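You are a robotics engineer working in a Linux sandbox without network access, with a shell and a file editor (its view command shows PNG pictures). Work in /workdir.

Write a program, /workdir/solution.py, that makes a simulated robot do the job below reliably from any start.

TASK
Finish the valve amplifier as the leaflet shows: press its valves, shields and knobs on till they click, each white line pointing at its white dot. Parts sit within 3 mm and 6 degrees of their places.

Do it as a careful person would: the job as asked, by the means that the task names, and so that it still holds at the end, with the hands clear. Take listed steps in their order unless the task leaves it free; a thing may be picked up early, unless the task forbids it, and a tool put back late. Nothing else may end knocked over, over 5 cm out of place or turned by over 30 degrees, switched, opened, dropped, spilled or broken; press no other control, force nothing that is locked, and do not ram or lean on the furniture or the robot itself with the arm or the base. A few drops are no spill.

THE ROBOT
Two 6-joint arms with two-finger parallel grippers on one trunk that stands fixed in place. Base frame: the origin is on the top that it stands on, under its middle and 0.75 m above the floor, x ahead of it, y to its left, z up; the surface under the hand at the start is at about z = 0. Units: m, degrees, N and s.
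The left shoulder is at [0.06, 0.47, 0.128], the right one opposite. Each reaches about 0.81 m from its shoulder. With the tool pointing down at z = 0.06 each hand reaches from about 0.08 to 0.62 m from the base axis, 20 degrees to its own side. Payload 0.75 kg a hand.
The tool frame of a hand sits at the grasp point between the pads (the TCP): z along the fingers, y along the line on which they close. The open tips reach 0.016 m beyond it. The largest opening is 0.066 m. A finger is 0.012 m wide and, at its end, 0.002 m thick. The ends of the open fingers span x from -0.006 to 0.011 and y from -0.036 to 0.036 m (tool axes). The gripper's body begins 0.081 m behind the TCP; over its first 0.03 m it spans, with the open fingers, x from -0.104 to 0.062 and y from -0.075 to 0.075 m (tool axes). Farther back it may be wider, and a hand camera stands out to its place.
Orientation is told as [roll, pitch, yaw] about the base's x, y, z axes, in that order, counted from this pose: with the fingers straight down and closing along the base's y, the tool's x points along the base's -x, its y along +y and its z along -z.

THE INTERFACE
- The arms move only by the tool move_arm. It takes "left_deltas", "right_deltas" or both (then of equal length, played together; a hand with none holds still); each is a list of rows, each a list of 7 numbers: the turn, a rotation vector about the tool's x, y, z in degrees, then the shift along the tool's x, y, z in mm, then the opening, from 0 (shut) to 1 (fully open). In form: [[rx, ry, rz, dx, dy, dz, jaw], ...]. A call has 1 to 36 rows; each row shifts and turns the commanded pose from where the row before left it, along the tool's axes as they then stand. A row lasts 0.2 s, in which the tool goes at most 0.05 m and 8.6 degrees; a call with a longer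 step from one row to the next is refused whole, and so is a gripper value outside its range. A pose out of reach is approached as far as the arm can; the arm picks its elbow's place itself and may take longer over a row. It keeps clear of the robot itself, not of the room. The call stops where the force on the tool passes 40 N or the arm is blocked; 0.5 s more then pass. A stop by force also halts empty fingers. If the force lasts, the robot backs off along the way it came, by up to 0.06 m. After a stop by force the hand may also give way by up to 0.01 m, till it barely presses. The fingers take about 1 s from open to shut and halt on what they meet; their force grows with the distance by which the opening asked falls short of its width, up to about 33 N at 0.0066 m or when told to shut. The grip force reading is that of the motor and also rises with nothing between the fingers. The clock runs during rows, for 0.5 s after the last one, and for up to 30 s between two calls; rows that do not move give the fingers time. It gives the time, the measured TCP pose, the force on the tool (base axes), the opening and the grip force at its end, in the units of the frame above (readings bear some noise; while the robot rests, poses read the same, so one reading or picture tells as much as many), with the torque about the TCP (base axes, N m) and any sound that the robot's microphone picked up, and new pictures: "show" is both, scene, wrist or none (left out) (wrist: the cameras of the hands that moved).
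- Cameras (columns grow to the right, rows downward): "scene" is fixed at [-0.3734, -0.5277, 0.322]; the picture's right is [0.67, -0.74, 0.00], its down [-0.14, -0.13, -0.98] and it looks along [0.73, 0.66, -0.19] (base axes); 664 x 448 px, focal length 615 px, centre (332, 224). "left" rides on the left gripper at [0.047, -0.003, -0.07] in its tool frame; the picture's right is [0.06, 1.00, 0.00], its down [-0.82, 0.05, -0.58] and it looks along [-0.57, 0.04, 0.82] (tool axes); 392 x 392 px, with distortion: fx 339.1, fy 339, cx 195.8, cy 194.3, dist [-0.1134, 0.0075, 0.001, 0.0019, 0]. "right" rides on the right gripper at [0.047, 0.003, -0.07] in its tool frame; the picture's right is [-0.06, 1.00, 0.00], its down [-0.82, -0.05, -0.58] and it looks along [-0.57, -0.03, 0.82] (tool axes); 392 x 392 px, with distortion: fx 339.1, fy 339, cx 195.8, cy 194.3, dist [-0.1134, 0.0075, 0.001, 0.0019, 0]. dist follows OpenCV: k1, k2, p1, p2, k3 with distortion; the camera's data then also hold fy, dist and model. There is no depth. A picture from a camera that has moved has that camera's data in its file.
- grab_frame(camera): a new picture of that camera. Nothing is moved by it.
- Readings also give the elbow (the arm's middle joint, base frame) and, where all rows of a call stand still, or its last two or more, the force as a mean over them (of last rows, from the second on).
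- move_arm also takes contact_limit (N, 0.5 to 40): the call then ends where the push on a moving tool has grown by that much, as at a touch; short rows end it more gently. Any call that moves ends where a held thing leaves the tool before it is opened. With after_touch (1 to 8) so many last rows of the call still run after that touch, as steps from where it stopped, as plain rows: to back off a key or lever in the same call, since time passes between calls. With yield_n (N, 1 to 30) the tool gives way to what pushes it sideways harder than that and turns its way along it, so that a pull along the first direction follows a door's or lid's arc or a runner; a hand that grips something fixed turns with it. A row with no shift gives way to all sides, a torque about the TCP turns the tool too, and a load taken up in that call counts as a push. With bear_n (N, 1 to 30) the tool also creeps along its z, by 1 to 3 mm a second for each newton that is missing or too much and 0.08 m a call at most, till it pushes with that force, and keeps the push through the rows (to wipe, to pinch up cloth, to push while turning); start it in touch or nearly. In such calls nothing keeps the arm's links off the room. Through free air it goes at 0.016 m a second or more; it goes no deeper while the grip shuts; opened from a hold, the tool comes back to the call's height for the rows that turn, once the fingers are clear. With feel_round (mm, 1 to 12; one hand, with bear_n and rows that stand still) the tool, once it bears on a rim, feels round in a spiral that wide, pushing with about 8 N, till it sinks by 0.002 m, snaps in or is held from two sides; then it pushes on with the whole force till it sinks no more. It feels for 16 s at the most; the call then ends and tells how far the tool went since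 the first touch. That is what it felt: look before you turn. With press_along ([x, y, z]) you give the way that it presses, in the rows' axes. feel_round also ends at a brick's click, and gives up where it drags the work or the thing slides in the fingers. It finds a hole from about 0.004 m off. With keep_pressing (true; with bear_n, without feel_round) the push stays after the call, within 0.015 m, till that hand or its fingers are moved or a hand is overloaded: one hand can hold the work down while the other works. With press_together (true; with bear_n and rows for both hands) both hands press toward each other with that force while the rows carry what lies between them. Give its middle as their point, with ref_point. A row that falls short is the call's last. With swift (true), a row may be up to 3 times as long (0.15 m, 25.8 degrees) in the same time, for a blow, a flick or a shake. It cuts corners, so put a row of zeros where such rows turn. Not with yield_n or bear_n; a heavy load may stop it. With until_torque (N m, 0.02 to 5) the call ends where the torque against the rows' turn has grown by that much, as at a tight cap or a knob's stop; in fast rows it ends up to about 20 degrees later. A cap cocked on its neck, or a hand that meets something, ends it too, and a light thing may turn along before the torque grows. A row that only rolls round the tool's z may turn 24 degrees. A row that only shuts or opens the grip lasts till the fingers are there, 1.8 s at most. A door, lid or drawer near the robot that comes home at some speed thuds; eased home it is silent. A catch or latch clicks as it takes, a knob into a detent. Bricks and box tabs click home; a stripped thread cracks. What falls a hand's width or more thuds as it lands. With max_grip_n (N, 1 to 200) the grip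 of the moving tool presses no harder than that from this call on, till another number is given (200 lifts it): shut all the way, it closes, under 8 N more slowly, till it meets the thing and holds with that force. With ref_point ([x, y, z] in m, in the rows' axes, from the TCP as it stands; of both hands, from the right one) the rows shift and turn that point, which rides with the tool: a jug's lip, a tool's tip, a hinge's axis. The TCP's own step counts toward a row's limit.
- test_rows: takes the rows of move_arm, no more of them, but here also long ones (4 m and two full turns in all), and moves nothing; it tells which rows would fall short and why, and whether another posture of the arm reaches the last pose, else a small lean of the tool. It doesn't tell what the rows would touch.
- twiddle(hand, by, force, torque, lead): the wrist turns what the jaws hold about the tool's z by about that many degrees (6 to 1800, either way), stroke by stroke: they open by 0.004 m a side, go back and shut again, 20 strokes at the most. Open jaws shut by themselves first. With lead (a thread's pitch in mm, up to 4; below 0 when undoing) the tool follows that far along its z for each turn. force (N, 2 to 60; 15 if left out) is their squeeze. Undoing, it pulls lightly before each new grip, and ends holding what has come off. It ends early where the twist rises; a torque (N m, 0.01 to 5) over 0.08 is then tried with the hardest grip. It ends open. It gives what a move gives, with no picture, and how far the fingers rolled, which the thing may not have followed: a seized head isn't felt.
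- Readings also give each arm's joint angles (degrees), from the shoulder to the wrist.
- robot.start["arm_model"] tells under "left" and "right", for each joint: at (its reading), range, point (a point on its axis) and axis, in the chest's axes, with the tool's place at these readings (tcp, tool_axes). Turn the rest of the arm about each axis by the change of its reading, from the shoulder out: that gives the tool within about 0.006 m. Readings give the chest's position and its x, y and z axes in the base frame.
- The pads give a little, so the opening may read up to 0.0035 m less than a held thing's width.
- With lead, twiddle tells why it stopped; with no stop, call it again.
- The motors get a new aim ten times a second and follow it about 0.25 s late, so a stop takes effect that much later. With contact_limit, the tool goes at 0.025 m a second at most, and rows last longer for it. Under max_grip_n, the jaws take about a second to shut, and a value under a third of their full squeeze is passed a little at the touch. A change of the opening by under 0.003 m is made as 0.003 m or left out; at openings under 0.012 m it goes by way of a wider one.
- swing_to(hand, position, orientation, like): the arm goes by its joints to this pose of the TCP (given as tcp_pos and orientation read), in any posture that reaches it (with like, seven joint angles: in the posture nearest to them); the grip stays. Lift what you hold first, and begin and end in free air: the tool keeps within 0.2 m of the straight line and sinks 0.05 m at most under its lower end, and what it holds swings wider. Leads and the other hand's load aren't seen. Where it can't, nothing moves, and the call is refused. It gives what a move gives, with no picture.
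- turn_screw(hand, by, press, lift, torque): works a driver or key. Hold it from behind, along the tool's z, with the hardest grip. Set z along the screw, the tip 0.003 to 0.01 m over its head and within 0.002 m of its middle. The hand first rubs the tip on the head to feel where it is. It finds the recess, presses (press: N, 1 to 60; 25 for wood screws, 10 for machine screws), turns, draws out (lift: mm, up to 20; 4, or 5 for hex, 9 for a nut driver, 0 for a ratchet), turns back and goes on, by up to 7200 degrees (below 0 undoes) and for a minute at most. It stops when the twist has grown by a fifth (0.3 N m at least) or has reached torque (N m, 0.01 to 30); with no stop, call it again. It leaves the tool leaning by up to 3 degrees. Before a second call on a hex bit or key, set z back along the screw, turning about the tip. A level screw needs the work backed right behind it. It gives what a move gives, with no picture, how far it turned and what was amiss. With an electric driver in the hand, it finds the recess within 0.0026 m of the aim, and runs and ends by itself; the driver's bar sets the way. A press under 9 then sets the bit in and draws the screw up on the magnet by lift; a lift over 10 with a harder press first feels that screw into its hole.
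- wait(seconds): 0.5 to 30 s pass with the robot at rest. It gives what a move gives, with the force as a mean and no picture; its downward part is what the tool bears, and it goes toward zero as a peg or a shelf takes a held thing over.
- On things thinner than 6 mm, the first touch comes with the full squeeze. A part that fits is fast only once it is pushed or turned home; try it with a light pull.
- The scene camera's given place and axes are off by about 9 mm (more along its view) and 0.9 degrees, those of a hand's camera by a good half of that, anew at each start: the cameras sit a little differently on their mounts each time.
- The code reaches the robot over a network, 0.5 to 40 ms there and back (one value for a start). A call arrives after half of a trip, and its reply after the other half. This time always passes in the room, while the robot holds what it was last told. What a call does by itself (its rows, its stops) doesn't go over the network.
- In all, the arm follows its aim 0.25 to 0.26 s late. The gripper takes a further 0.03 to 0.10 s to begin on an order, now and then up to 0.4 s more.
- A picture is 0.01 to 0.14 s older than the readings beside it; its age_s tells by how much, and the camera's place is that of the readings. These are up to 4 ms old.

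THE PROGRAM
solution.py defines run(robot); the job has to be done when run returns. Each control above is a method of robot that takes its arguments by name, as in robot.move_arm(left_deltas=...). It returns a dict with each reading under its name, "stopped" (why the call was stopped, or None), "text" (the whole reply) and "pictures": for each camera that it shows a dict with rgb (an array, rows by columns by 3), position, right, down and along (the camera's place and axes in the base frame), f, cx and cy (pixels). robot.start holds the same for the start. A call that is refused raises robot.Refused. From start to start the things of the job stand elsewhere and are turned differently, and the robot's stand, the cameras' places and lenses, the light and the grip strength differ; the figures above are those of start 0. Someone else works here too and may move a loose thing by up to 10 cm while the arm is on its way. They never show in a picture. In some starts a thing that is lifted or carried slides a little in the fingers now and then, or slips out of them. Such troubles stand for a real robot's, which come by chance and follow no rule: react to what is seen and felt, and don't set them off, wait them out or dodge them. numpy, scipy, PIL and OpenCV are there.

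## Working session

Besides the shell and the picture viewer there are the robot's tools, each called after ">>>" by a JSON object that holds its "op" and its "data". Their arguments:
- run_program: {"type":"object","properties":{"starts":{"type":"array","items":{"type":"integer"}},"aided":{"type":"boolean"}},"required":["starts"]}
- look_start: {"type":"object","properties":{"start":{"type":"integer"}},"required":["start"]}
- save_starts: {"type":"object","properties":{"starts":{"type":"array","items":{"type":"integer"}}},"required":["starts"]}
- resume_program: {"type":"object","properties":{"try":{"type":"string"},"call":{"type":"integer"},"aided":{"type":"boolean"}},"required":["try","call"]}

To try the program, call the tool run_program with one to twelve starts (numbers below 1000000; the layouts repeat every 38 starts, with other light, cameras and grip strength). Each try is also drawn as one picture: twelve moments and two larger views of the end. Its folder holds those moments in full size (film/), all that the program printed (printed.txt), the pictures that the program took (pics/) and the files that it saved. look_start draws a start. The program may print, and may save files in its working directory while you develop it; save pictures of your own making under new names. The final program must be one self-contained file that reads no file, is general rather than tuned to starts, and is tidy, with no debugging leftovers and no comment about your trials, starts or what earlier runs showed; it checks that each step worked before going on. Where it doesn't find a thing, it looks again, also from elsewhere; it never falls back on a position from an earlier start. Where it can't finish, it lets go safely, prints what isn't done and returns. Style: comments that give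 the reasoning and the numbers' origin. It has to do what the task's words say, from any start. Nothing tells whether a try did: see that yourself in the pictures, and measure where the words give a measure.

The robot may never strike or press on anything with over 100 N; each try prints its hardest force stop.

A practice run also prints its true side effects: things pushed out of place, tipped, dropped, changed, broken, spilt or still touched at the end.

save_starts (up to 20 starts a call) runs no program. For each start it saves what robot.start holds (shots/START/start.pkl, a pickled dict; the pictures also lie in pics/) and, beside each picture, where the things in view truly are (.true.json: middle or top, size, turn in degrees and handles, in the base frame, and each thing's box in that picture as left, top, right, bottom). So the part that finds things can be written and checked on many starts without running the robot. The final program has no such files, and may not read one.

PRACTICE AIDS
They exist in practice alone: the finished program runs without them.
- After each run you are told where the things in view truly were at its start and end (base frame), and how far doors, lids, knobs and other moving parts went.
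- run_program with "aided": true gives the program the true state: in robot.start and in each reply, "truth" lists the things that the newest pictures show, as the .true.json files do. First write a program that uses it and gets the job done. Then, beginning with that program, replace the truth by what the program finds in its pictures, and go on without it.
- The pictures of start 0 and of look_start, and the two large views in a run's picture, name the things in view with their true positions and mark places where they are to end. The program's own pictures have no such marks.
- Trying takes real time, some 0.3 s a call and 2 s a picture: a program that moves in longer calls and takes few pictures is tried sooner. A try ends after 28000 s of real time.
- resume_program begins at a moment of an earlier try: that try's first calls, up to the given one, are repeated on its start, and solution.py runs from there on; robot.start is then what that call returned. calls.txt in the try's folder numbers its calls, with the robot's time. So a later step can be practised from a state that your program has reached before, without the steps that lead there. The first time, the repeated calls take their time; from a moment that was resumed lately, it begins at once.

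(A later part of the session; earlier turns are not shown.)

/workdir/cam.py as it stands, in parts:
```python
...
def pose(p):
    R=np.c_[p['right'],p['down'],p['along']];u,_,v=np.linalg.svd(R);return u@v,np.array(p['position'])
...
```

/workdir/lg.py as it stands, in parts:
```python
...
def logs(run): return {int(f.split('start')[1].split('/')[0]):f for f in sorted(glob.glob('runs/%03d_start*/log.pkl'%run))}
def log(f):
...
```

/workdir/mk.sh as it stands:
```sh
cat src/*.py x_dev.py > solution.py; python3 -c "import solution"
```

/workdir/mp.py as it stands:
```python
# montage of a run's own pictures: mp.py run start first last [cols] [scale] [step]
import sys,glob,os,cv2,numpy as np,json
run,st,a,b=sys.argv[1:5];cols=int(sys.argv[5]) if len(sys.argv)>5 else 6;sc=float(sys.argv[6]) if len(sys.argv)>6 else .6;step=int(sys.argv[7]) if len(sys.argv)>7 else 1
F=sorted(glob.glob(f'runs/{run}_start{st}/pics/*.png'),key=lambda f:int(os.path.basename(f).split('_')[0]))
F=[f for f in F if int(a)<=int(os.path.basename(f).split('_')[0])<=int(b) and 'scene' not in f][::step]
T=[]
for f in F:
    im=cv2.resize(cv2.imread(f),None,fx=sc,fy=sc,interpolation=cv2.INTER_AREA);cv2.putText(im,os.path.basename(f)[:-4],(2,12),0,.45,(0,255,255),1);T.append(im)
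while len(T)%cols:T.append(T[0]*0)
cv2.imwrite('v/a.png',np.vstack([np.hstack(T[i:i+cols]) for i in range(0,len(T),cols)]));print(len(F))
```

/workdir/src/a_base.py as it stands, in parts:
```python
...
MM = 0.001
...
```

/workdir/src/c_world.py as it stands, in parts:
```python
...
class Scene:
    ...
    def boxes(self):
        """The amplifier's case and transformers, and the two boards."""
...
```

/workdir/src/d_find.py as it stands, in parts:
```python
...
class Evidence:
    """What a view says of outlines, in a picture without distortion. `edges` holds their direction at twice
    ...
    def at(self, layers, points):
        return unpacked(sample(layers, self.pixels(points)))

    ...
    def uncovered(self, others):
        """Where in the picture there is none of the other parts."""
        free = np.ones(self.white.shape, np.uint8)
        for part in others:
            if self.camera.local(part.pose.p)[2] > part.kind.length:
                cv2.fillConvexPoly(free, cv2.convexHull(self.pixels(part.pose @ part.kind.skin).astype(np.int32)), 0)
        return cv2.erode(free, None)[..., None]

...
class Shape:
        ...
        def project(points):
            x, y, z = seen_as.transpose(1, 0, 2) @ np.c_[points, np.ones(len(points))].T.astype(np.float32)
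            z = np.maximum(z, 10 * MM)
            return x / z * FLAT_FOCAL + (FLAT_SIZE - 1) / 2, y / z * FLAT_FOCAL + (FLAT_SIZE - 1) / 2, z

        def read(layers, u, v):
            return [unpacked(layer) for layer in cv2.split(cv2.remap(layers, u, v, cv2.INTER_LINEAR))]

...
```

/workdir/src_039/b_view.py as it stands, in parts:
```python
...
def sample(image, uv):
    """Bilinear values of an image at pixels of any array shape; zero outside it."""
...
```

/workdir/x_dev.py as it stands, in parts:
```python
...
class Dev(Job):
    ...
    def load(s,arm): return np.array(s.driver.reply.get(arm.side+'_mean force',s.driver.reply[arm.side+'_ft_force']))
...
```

View /workdir/v/a.png

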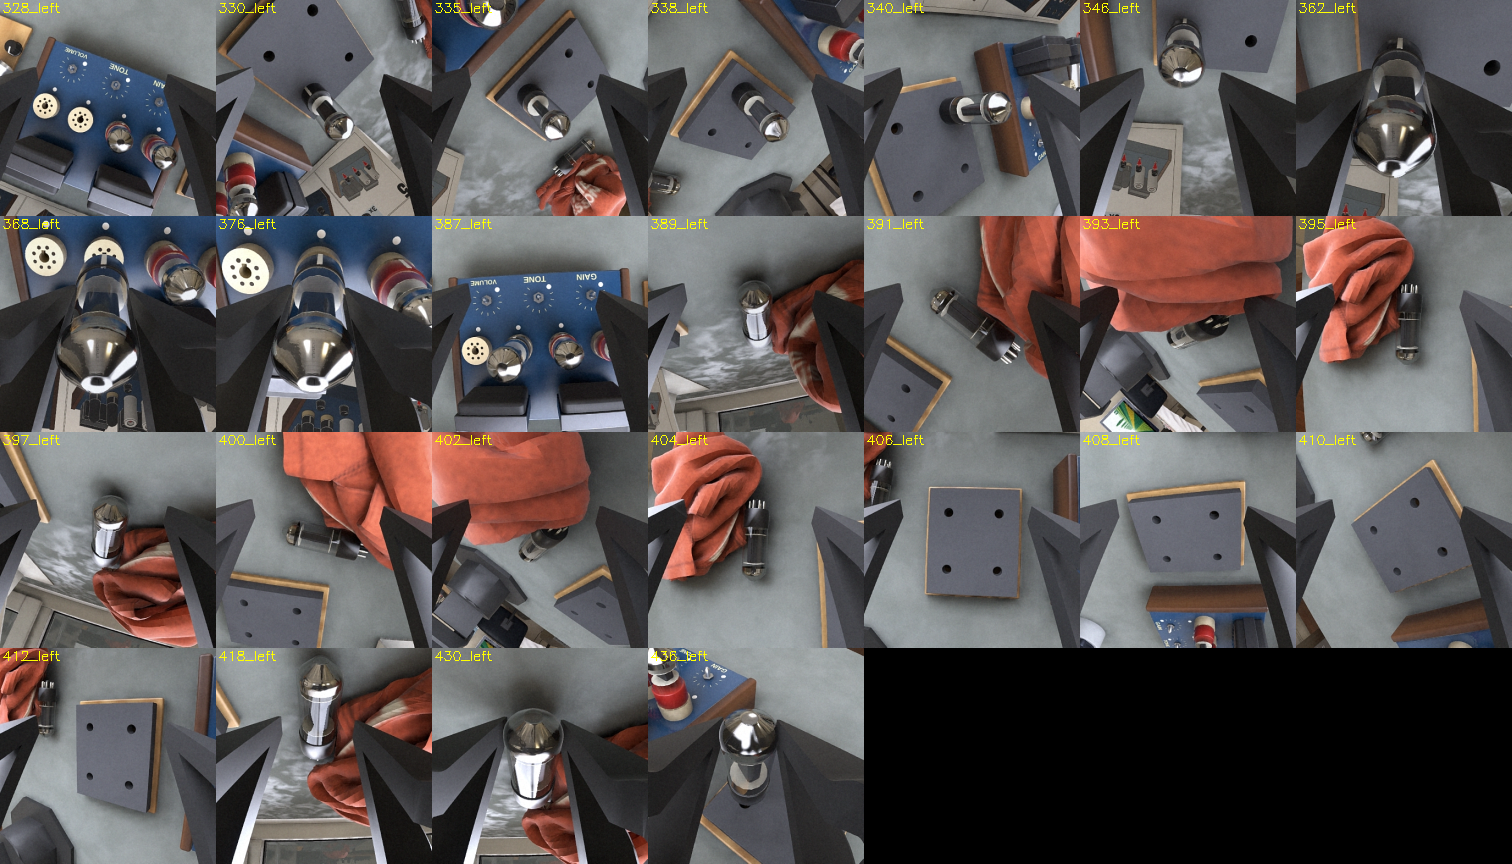

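```bash
cd /workdir && ls -d runs/*start32 runs/*start70 2>/dev/null; ls runs/039_start108/film; python3 - <<'EOF'
import cv2,glob,numpy as np
F=sorted(glob.glob('runs/039_start108/film/*.png'))
ims=[cv2.imread(f) for f in F];print(ims[0].shape)
h,w=ims[0].shape[:2]
sel=[3,6,7,8]
T=[cv2.resize(ims[i][:h//2,:w//2],None,fx=2,fy=2,interpolation=cv2.INTER_CUBIC) for i in sel]
cv2.imwrite('v/a.png',np.vstack([np.hstack(T[:2]),np.hstack(T[2:])]))
EOF
for n in 412 418 430 436; do cat runs/039_start108/pics/${n}_left.json | cut -c1-160; echo; done; sed -n 412,440p runs/039_start108/calls.txt | tr '\n' ';'
```

```text
runs/037_start32
00_0s.png
01_64s.png
02_106s.png
03_197s.png
04_276s.png
05_467s.png
06_643s.png
07_943s.png
08_1103s.png
09_1363s.png
10_1593s.png
11_1958s.png
(400, 640, 3)
{"position": [0.347, 0.1622, 0.2302], "right": [0.0686, -0.8457, -0.5292], "down": [-0.9822, -0.1504, 0.113], "along": [-0.1752, 0.5119, -0.841], "f": 339.1, "c

{"position": [0.248, 0.4177, 0.1108], "right": [0.0101, 0.9989, 0.0453], "down": [0.5129, -0.044, 0.8574], "along": [0.8584, 0.0145, -0.5128], "f": 339.1, "cx":

{"position": [0.2471, 0.4189, 0.0701], "right": [0.019, 0.999, 0.0421], "down": [0.5227, -0.0459, 0.8513], "along": [0.8523, 0.0058, -0.523], "f": 339.1, "cx": 

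{"position": [0.3734, 0.2868, 0.1836], "right": [-0.6209, 0.7795, 0.0834], "down": [0.6461, 0.569, -0.5087], "along": [-0.4439, -0.262, -0.857], "f": 339.1, "cx

412 916.8 s move_arm;413 917.5 s move_arm;414 921.5 s move_arm;415 922.2 s move_arm;416 925.1 s move_arm;417 925.8 s move_arm;418 931.1 s move_arm;419 931.8 s move_arm;420 935.1 s move_arm;421 935.8 s move_arm;422 943.3 s move_arm;423 945.0 s move_arm;424 952.2 s move_arm;425 953.7 s move_arm;426 954.4 s swing_to;427 955.1 s move_arm;428 956.5 s move_arm;429 957.9 s move_arm;430 959.2 s move_arm;431 960.5 s move_arm;432 961.8 s move_arm;433 963.2 s move_arm;434 964.5 s move_arm;435 965.8 s move_arm;436 967.1 s move_arm;437 968.4 s move_arm;438 969.8 s move_arm;439 970.9 s move_arm;440 971.6 s move_arm;
```

View /workdir/v/a.png

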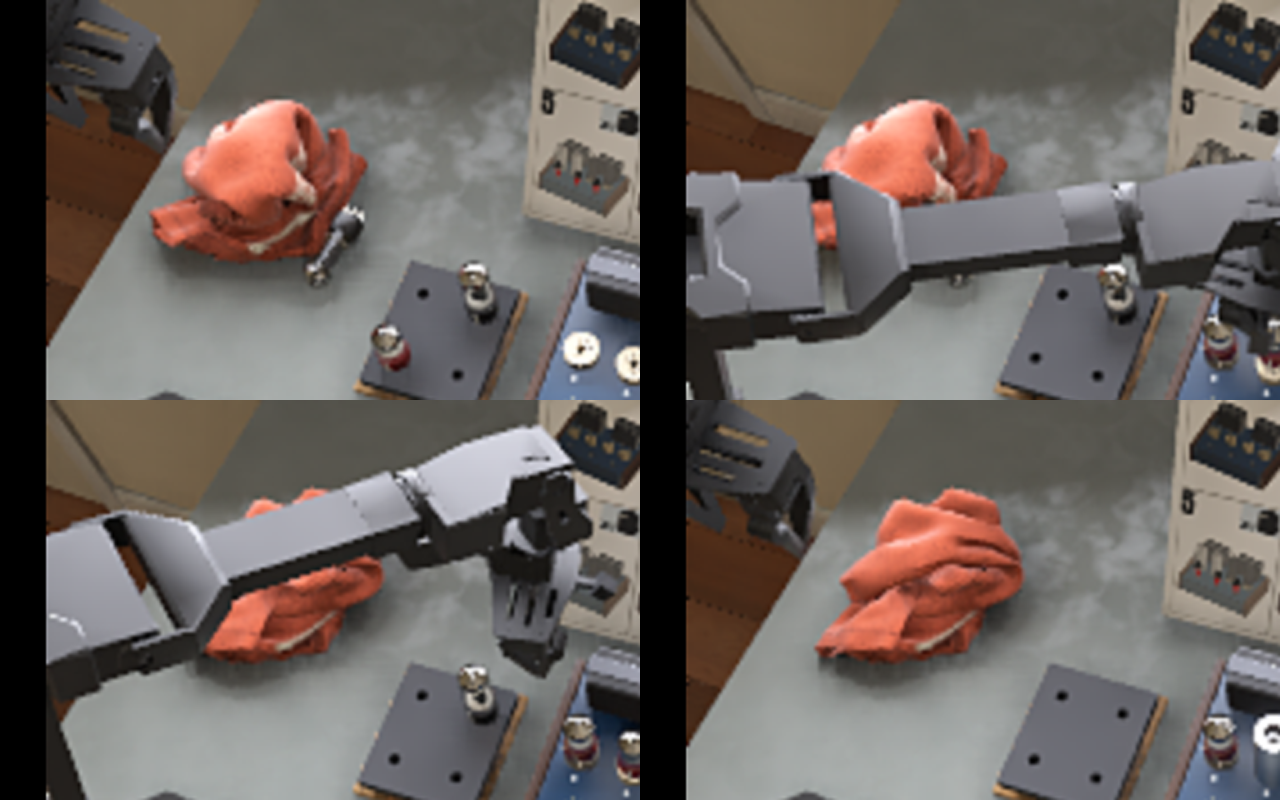

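```bash
cd /workdir && for n in 387 389 391 393 395 397 400 402 404 406; do echo -n "$n "; cat runs/039_start108/pics/${n}_left.json | cut -c1-150; echo; done; python3 mp.py 039 108 389 404 4 0.9; python3 - <<'EOF'
import glob,json
for s in range(38):
    for f in glob.glob(f'/workdir/shots/{s}/pics/*true.json'):
        for t in json.load(open(f)) if isinstance(json.load(open(f)),list) else json.load(open(f)).get('things',[]):
            if 'shirt' in t['name']: print(s,{k:t[k] for k in t if k in('centre','size','top')});break
EOF
```

```text
387 {"position": [0.2807, 0.0687, 0.2677], "right": [-0.0076, 0.9999, 0.0063], "down": [0.999, 0.0073, 0.0426], "along": [0.0426, 0.0066, -0.999], "f": 33

389 {"position": [0.2005, 0.4223, 0.1059], "right": [0.1126, 0.9774, 0.1788], "down": [0.4719, -0.2109, 0.856], "along": [0.8744, -0.012, -0.485], "f": 33

391 {"position": [0.352, 0.4899, 0.1679], "right": [0.8282, 0.5178, -0.2143], "down": [0.5603, -0.7746, 0.2933], "along": [-0.0142, -0.363, -0.9317], "f":

393 {"position": [0.497, 0.4337, 0.0973], "right": [0.3662, -0.6893, -0.6252], "down": [-0.3415, -0.7244, 0.5987], "along": [-0.8656, -0.0058, -0.5007], "

395 {"position": [0.3486, 0.3261, 0.2164], "right": [-0.0149, -0.8947, -0.4463], "down": [-0.9987, 0.0346, -0.0358], "along": [0.0474, 0.4453, -0.8941], "

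397 {"position": [0.2086, 0.4436, 0.1039], "right": [-0.0024, 0.9661, -0.2584], "down": [0.5312, 0.2202, 0.8182], "along": [0.8473, -0.1353, -0.5136], "f"

400 {"position": [0.3467, 0.5005, 0.1999], "right": [0.9884, 0.1466, -0.0409], "down": [0.1513, -0.9167, 0.3698], "along": [0.0167, -0.3717, -0.9282], "f"

402 {"position": [0.5164, 0.4224, 0.1219], "right": [0.3241, -0.791, -0.5189], "down": [-0.4555, -0.6113, 0.6472], "along": [-0.8291, 0.0266, -0.5585], "f

404 {"position": [0.333, 0.3315, 0.2168], "right": [-0.0073, -0.9164, -0.4002], "down": [-0.9932, 0.0531, -0.1034], "along": [0.1161, 0.3966, -0.9106], "f

406 {"position": [0.2924, 0.2798, 0.2544], "right": [0.0679, -0.9973, -0.0291], "down": [-0.9961, -0.0662, -0.0577], "along": [0.0555, 0.0329, -0.998], "f

8
3 {'centre': [0.385, 0.519, 0.034]}
3 {'centre': [0.385, 0.519, 0.034]}
3 {'centre': [0.385, 0.519, 0.034]}
11 {'centre': [0.384, 0.519, 0.034]}
11 {'centre': [0.384, 0.519, 0.034]}
11 {'centre': [0.384, 0.519, 0.034]}
15 {'centre': [0.385, 0.519, 0.034]}
15 {'centre': [0.385, 0.519, 0.034]}
15 {'centre': [0.385, 0.519, 0.034]}
24 {'centre': [0.384, 0.519, 0.034]}
24 {'centre': [0.384, 0.519, 0.034]}
24 {'centre': [0.384, 0.519, 0.034]}
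26 {'centre': [0.385, 0.469, 0.034]}
26 {'centre': [0.385, 0.469, 0.034]}
26 {'centre': [0.385, 0.469, 0.034]}
32 {'centre': [0.384, 0.519, 0.034]}
32 {'centre': [0.384, 0.519, 0.034]}
32 {'centre': [0.384, 0.519, 0.034]}
```

View /workdir/v/a.png

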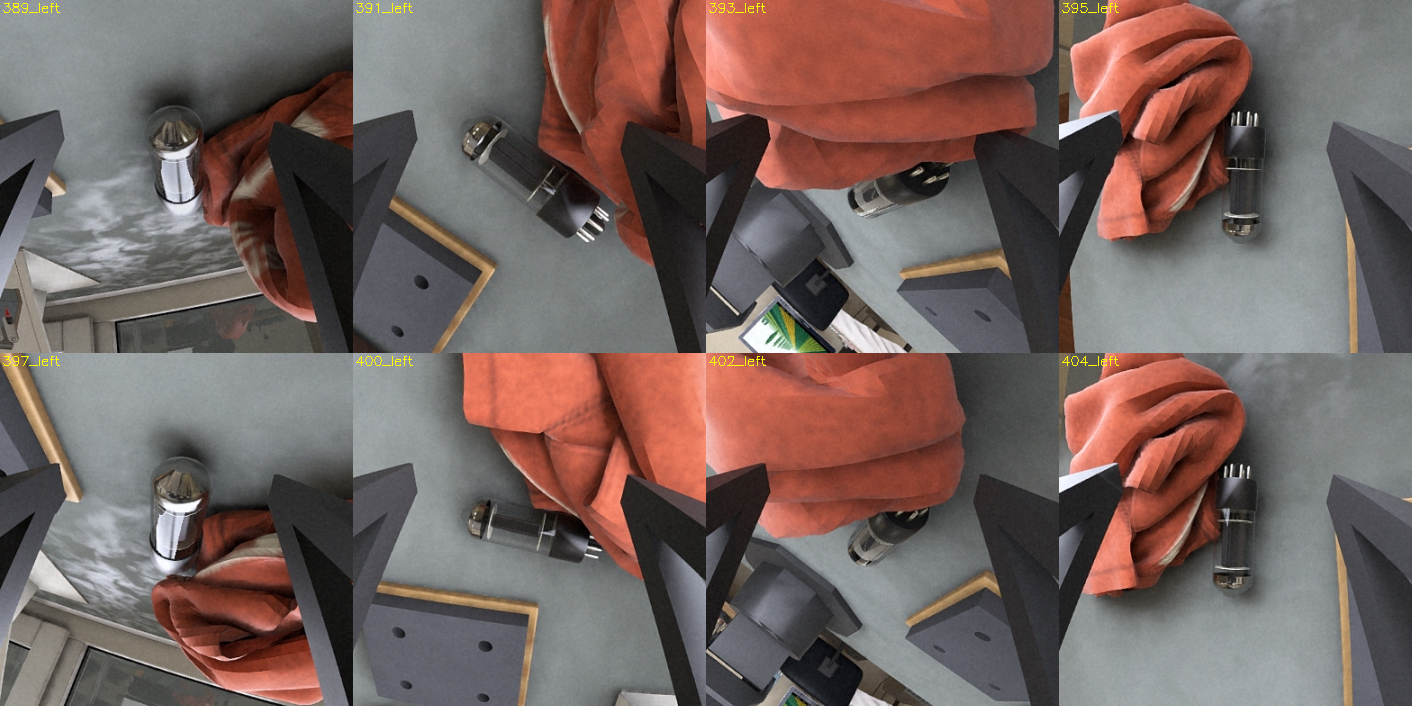

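```bash
cd /workdir && python3 mp.py 039 110 400 640 9 0.43
```

```text
30
```

View /workdir/v/a.png

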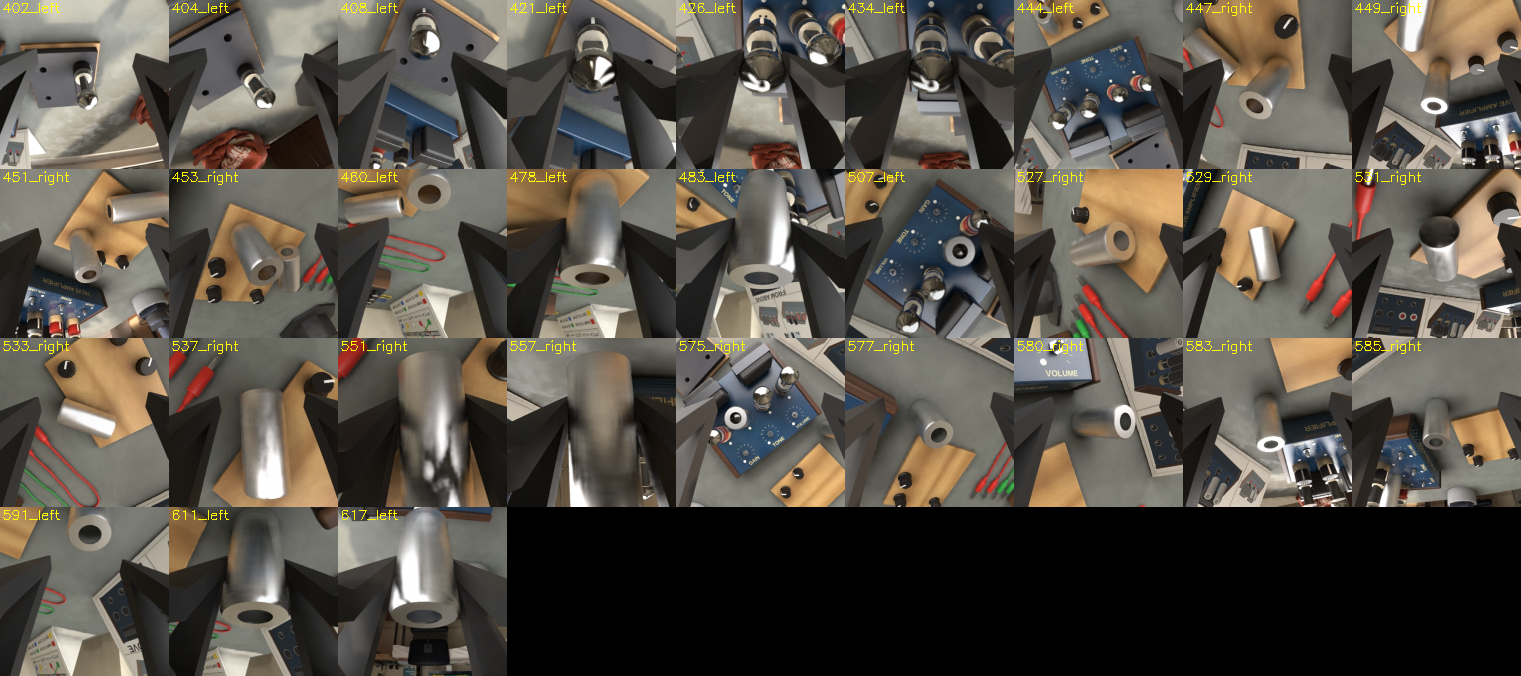

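```bash
cd /workdir && python3 mp.py 039 110 135 400 10 0.39; cp v/a.png v/b.png; python3 mp.py 039 110 617 900 10 0.39
```

```text
57
38
```

View /workdir/v/b.png

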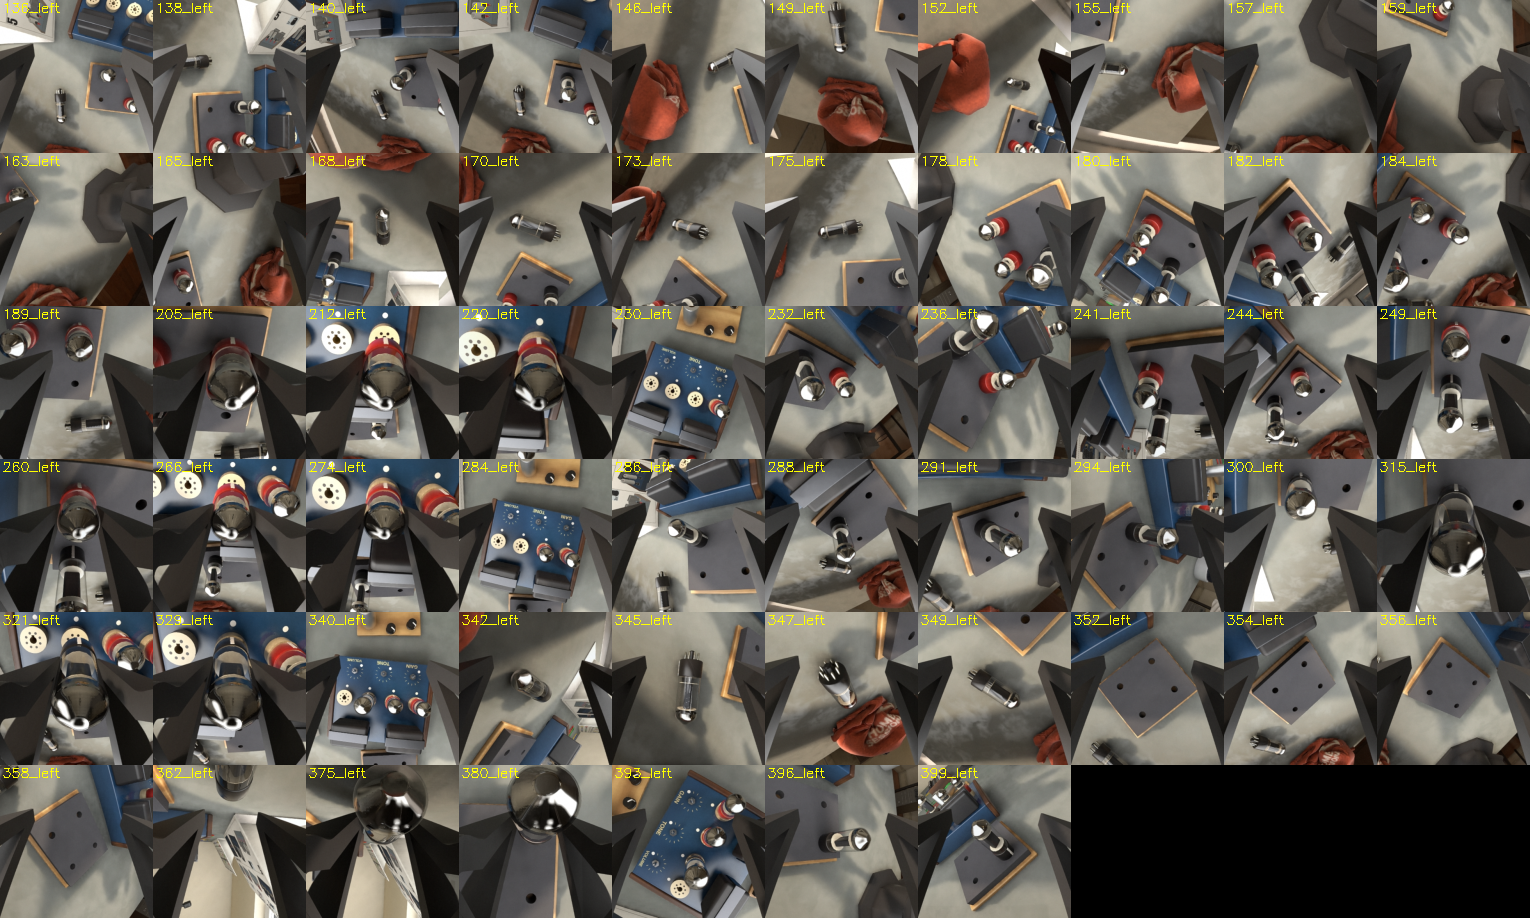

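View /workdir/v/a.png

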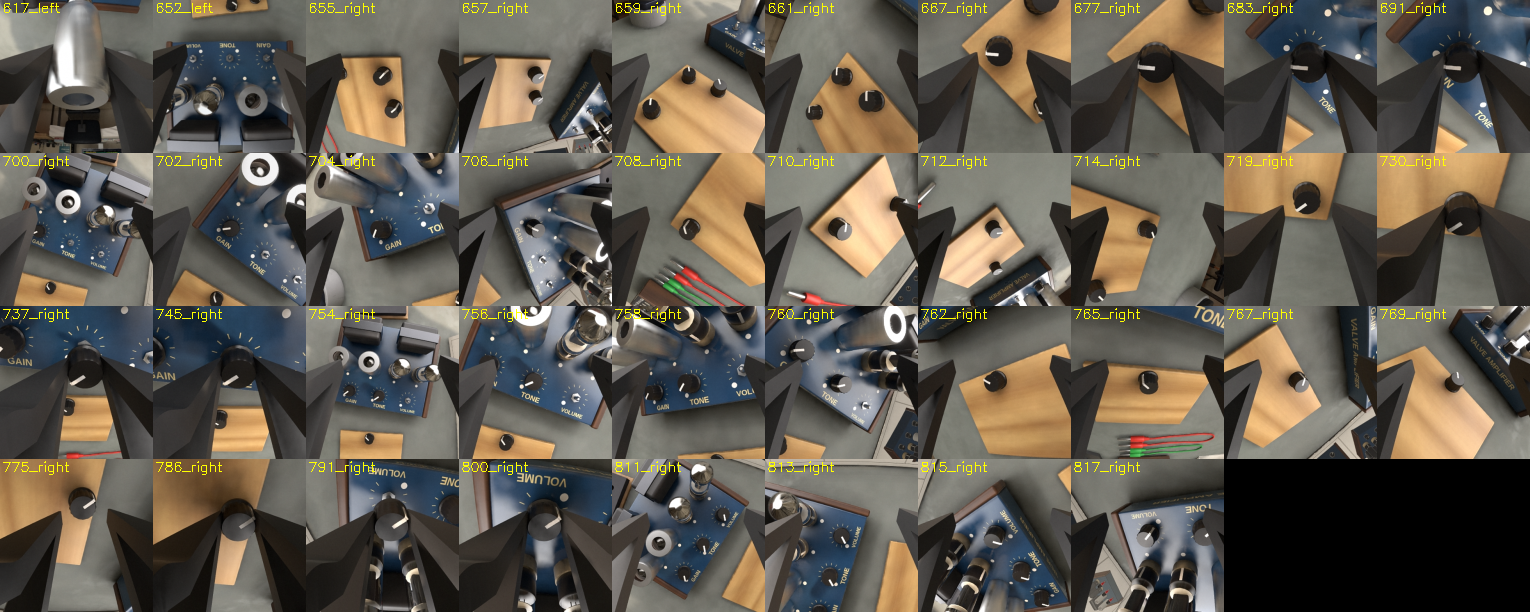

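```bash
cd /workdir && cat lg.py; cat t59.py; ls runs | tr '\n' ' ' | cut -c1-3000; ls runs/*/log.pkl | wc -l
```

```text
exec(open('dat.py').read())
KN={k.name:k for k in SH.values()}
def logs(run): return {int(f.split('start')[1].split('/')[0]):f for f in sorted(glob.glob('runs/%03d_start*/log.pkl'%run))}
def log(f):
    D=pickle.load(open(f,'rb'));arms=aload(D['arms']);sc=Scene(arms.values());P=lambda x:x and Pose(*x)
    sc.amp=P(D['amp']);sc.valve_board,sc.knob_board,sc.leaflet=map(P,D['flats']);sc.clutter=[];sc.surveyed=True;G=P(D['G']);V=[]
    for n,d in enumerate(D['V']):
        v=View(arms[d['side']],d['q'],dict(d['pic'],rgb=cv2.imdecode(d['pic']['jpg'],1)),d['width']);v.n=n+1;v.tag=d['tag'];v.kind=KN.get(d['part']);v.held=P(d['held']);v.truth=d['truth'];v.G=G
        v.parts=[]
        for k,R,p in d['parts']: q=Part(KN[k],p,R[:,2]);q.pose=Pose(R,p);v.parts.append(q)
        V.append(v)
    return arms,sc,V
def draw(v,kind,pose,sc=1):
    im=cv2.resize(np.clip(255*(v.rgb/255)**.7,0,255).astype(np.uint8),None,fx=sc,fy=sc,interpolation=cv2.INTER_CUBIC);eye=unit(v.camera.p-pose.p);F=kind.frames(pose.R[None,:,2],eye[None])[0]
    k=int(round(np.arcsin(np.clip(F[:,2]@eye,-1,1))/(5*DEG)))+18;uv=(v.project(kind.lines.mean(1)@F.T+pose.p)+.5)*sc-.5
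    for w,l in zip(kind.weights[k],uv):
        if w: cv2.circle(im,tuple((l*16).astype(int)),20,(0,255,0),-1,cv2.LINE_AA,4)
    if kind is not SHIELD:
        for l in (v.project(pose@kind.line[::2])+.5)*sc-.5: cv2.circle(im,tuple((l*16).astype(int)),20,(0,120,255),-1,cv2.LINE_AA,4)
    cv2.putText(im,str(v.n),(4,14),0,.5,(255,255,0),1);return im
def tr(v,kind,pose):
    T=[t for t in v.truth if SH.get(t['name']) is kind]
    if not T: return None
    t=min(T,key=lambda t:np.linalg.norm(v.G@np.array(t['centre'])-pose.p));return v.G@np.array(t['centre']),t['tilt'],yaw_of(v.G)+(t['yaw']-(135 if kind is KNOB else 90))*DEG
# planner after random displacements of parts lying on the table
exec(open('lg.py').read())
import sys,time,re
np.set_printoptions(precision=0,suppress=True,linewidth=200)
rng=np.random.default_rng(int(sys.argv[1]));cases=[]
for run in (36,37,38):
  for s,f in logs(run).items():
    D=pickle.load(open(f,'rb'));L=open(f.replace('pkl','txt')).read().split('\n');done=0
    for i,l in enumerate(L):
        if 'CLICKED' in l or re.search('push .*snap',l): done+=1
        if ' plan ' in l and done<9:
            n=int(l.split()[1]);e=L[i-1] if 'examine' in L[i-1] else L[i-2];m=re.search(r'\[(.*?)\]',e)
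            if 'examine' not in e or n>=len(D['V']): continue
            p=np.array(m[1].split(),float)*MM
            if p[2]<.021: cases.append((run,s,{k:D[k] for k in('arms','amp','flats')},D['V'][n]['parts'],p,STEPS[done]))
print(len(cases));t0=time.time();out=[]
while time.time()-t0<520:
    run,s,D,parts,p,step=cases[rng.integers(len(cases))];arms=list(aload(D['arms']).values());sc=Scene(arms);P=lambda x:x and Pose(*x)
    for a in arms: a.barred=[]
    sc.amp=P(D['amp']);sc.valve_board,sc.knob_board,sc.leaflet=map(P,D['flats']);sc.surveyed=True
    for k,R,q in parts: x=Part(KN[k],q,R[:,2]);x.pose=Pose(R,q);sc.parts.append(x)
    part=min(sc.parts,key=lambda q:np.linalg.norm(q.pose.p-p))
    if part.kind is not step[0] or (part.pose@part.kind.skin)[:,2].min()>.004: continue
    part.pose=part.pose.shifted(heading(rng.uniform(0,7))*rng.uniform(.04,.1));part.lined=True
    pts=part.pose@part.kind.skin;gap=min(x.distance(pts).min() for x in sc.robot+sc.things(part))
    if gap<.003: continue
    sc.fence();goal=goal_place(sc.amp,*step);stops=[]
    for level in range(3):
        if level==1: stops=level_places(sc,part,True,lambda p:True,rng) if part.kind not in VALVES else free_holes(sc,part)
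        elif level==2: stops+=level_places(sc,part,False,lambda p:True,rng)
        pl=plan_move(arms,sc.solids(part),part,goal,stops,rng)
        if pl.cost<5.5+level*4: break
    out.append((pl.cost,pl.room))
    if pl.cost>30 or pl.room<0: print(run,s,part.kind.name,part.pose.p/MM,'axis',part.pose.R[:,2]*10,'gap %.0f c%.0f r%.1f'%(gap/MM,pl.cost,pl.room/MM),flush=True)
print(len(out),np.percentile([c for c,r in out],[50,75,90]))
002_start1 004_start1 005_start4 006_start1 006_start2 006_start4 007_start4 008_start4 009_start36 009_start4 009_start8 010_start1 010_start4 011_start4 012_start1 012_start4 013_start4 014_start13 014_start4 015_start4 016_start4 017_start4 018_start4 019_start4 020_start4 021_start4 022_start1 022_start23 023_start0 023_start12 023_start14 023_start18 023_start19 023_start2 023_start20 023_start27 023_start5 023_start7 023_start8 023_start9 024_start25 024_start37 024_start4 025_start0 025_start11 025_start26 025_start3 025_start31 025_start9 026_start10 027_start0 027_start1 027_start10 027_start25 027_start3 027_start4 028_start4 029_start4 030_start0 031_start4 032_start4 033_start0 033_start1 033_start12 033_start31 033_start4 033_start8 034_start0 034_start1 034_start10 034_start12 034_start14 034_start8 035_start10 035_start13 035_start17 035_start19 035_start2 035_start27 035_start28 035_start29 035_start36 035_start5 035_start7 035_start8 036_start11 036_start15 036_start16 036_start18 036_start2 036_start20 036_start21 036_start3 036_start4 036_start6 036_start8 036_start9 037_start18 037_start22 037_start23 037_start24 037_start25 037_start26 037_start30 037_start31 037_start32 037_start33 037_start34 037_start35 038_start37 038_start39 038_start40 038_start46 038_start48 038_start52 038_start55 038_start59 038_start63 038_start64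 038_start65 038_start66 039_start100 039_start101 039_start102 039_start103 039_start104 039_start105 039_start106 039_start107 039_start108 039_start109 039_start110 039_start111 
83
```

```bash
cd /workdir && sh mk.sh && cat > t60.py <<'EOF'
# carving of foreign things
exec(open('lg.py').read())
import sys,time
CELL=12*MM
def tinted(view,points):
    tint=np.log(sample(view.rgb,view.project(points))+20.0)-np.log(np.median(view.rgb[::8,::8],(0,1))+20)
    return np.linalg.norm(tint-tint.mean(-1,keepdims=True),axis=-1)>0.25
def carve(E,sc):
    y=sc.amp.p[1]
    cells=np.moveaxis(np.mgrid[0.06:0.62:CELL,y-0.6:y+0.6:CELL,18*MM:105*MM:CELL],0,-1)
    votes=np.zeros((2,*cells.shape[:-1]))
    for e in E:
        t=tinted(e.view,cells);votes+=(e.at(e.depth*e.uncovered(sc.parts),cells)[...,0]>8)*np.array([t,~t])
    return cells,votes
T=[]
for run in map(int,sys.argv[1:]):
  for s,f in logs(run).items():
    arms,sc,V=log(f);S=[v for v in V if v.tag=='survey'][:32];sc.parts=V[S[-1].n+40].parts if False else next(v.parts for v in V[S[-1].n:] if len(v.parts)==9)
    t0=time.time();E=[Evidence(v,sc.boxes()) for v in S];cells,votes=carve(E,sc)
    taken=votes[0]>=3+4*votes[1]
    H=(taken*cells[...,2]).max(-1);im=cv2.applyColorMap((H/.105*255).astype(np.uint8),cv2.COLORMAP_JET);im[H==0]=(np.minimum(votes.sum(0)[...,1],6)*20)[H==0][:,None]
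    im=cv2.resize(im[::-1,::-1],None,fx=4,fy=4,interpolation=cv2.INTER_NEAREST);y=sc.amp.p[1]
    px=lambda p:(int(im.shape[1]-((p[1]-y+.6)/CELL+.5)*4),int(im.shape[0]-((p[0]-.06)/CELL+.5)*4))
    for p in sc.parts: cv2.circle(im,px(p.pose.p),3,(255,255,255),1)
    for b in sc.boxes(): cv2.polylines(im,[np.array([px(b.pose@(b.half*c)) for c in([1,1,1],[1,-1,1],[-1,-1,1],[-1,1,1])])],True,(200,200,200),1)
    cv2.putText(im,'%d/%d'%(run,s),(150,185),0,.5,(0,255,255),1);T.append(cv2.resize(im,(400,188)));print(run,s,taken.sum(),'%.1f'%(time.time()-t0))
while len(T)%4:T.append(T[0]*0)
cv2.imwrite('v/a.png',np.vstack([np.hstack(T[i:i+4]) for i in range(0,len(T),4)]))
EOF
export OMP_NUM_THREADS=1 OPENBLAS_NUM_THREADS=1; python3 t60.py 37 38 | tr '\n' ';'
```

```text
37 18 699 3.1;37 22 753 2.9;37 23 253 2.7;37 24 562 3.1;37 25 820 3.2;37 26 486 3.3;37 30 823 3.3;37 31 539 3.1;37 32 657 3.0;37 33 655 2.8;37 34 786 2.6;37 35 796 2.8;38 37 609 2.9;38 39 461 3.3;38 40 590 3.2;38 46 744 3.0;38 48 733 2.9;38 52 353 3.0;38 55 592 3.0;38 59 703 2.9;38 63 602 3.1;38 64 742 3.1;38 65 353 2.9;38 66 267 2.9;
```

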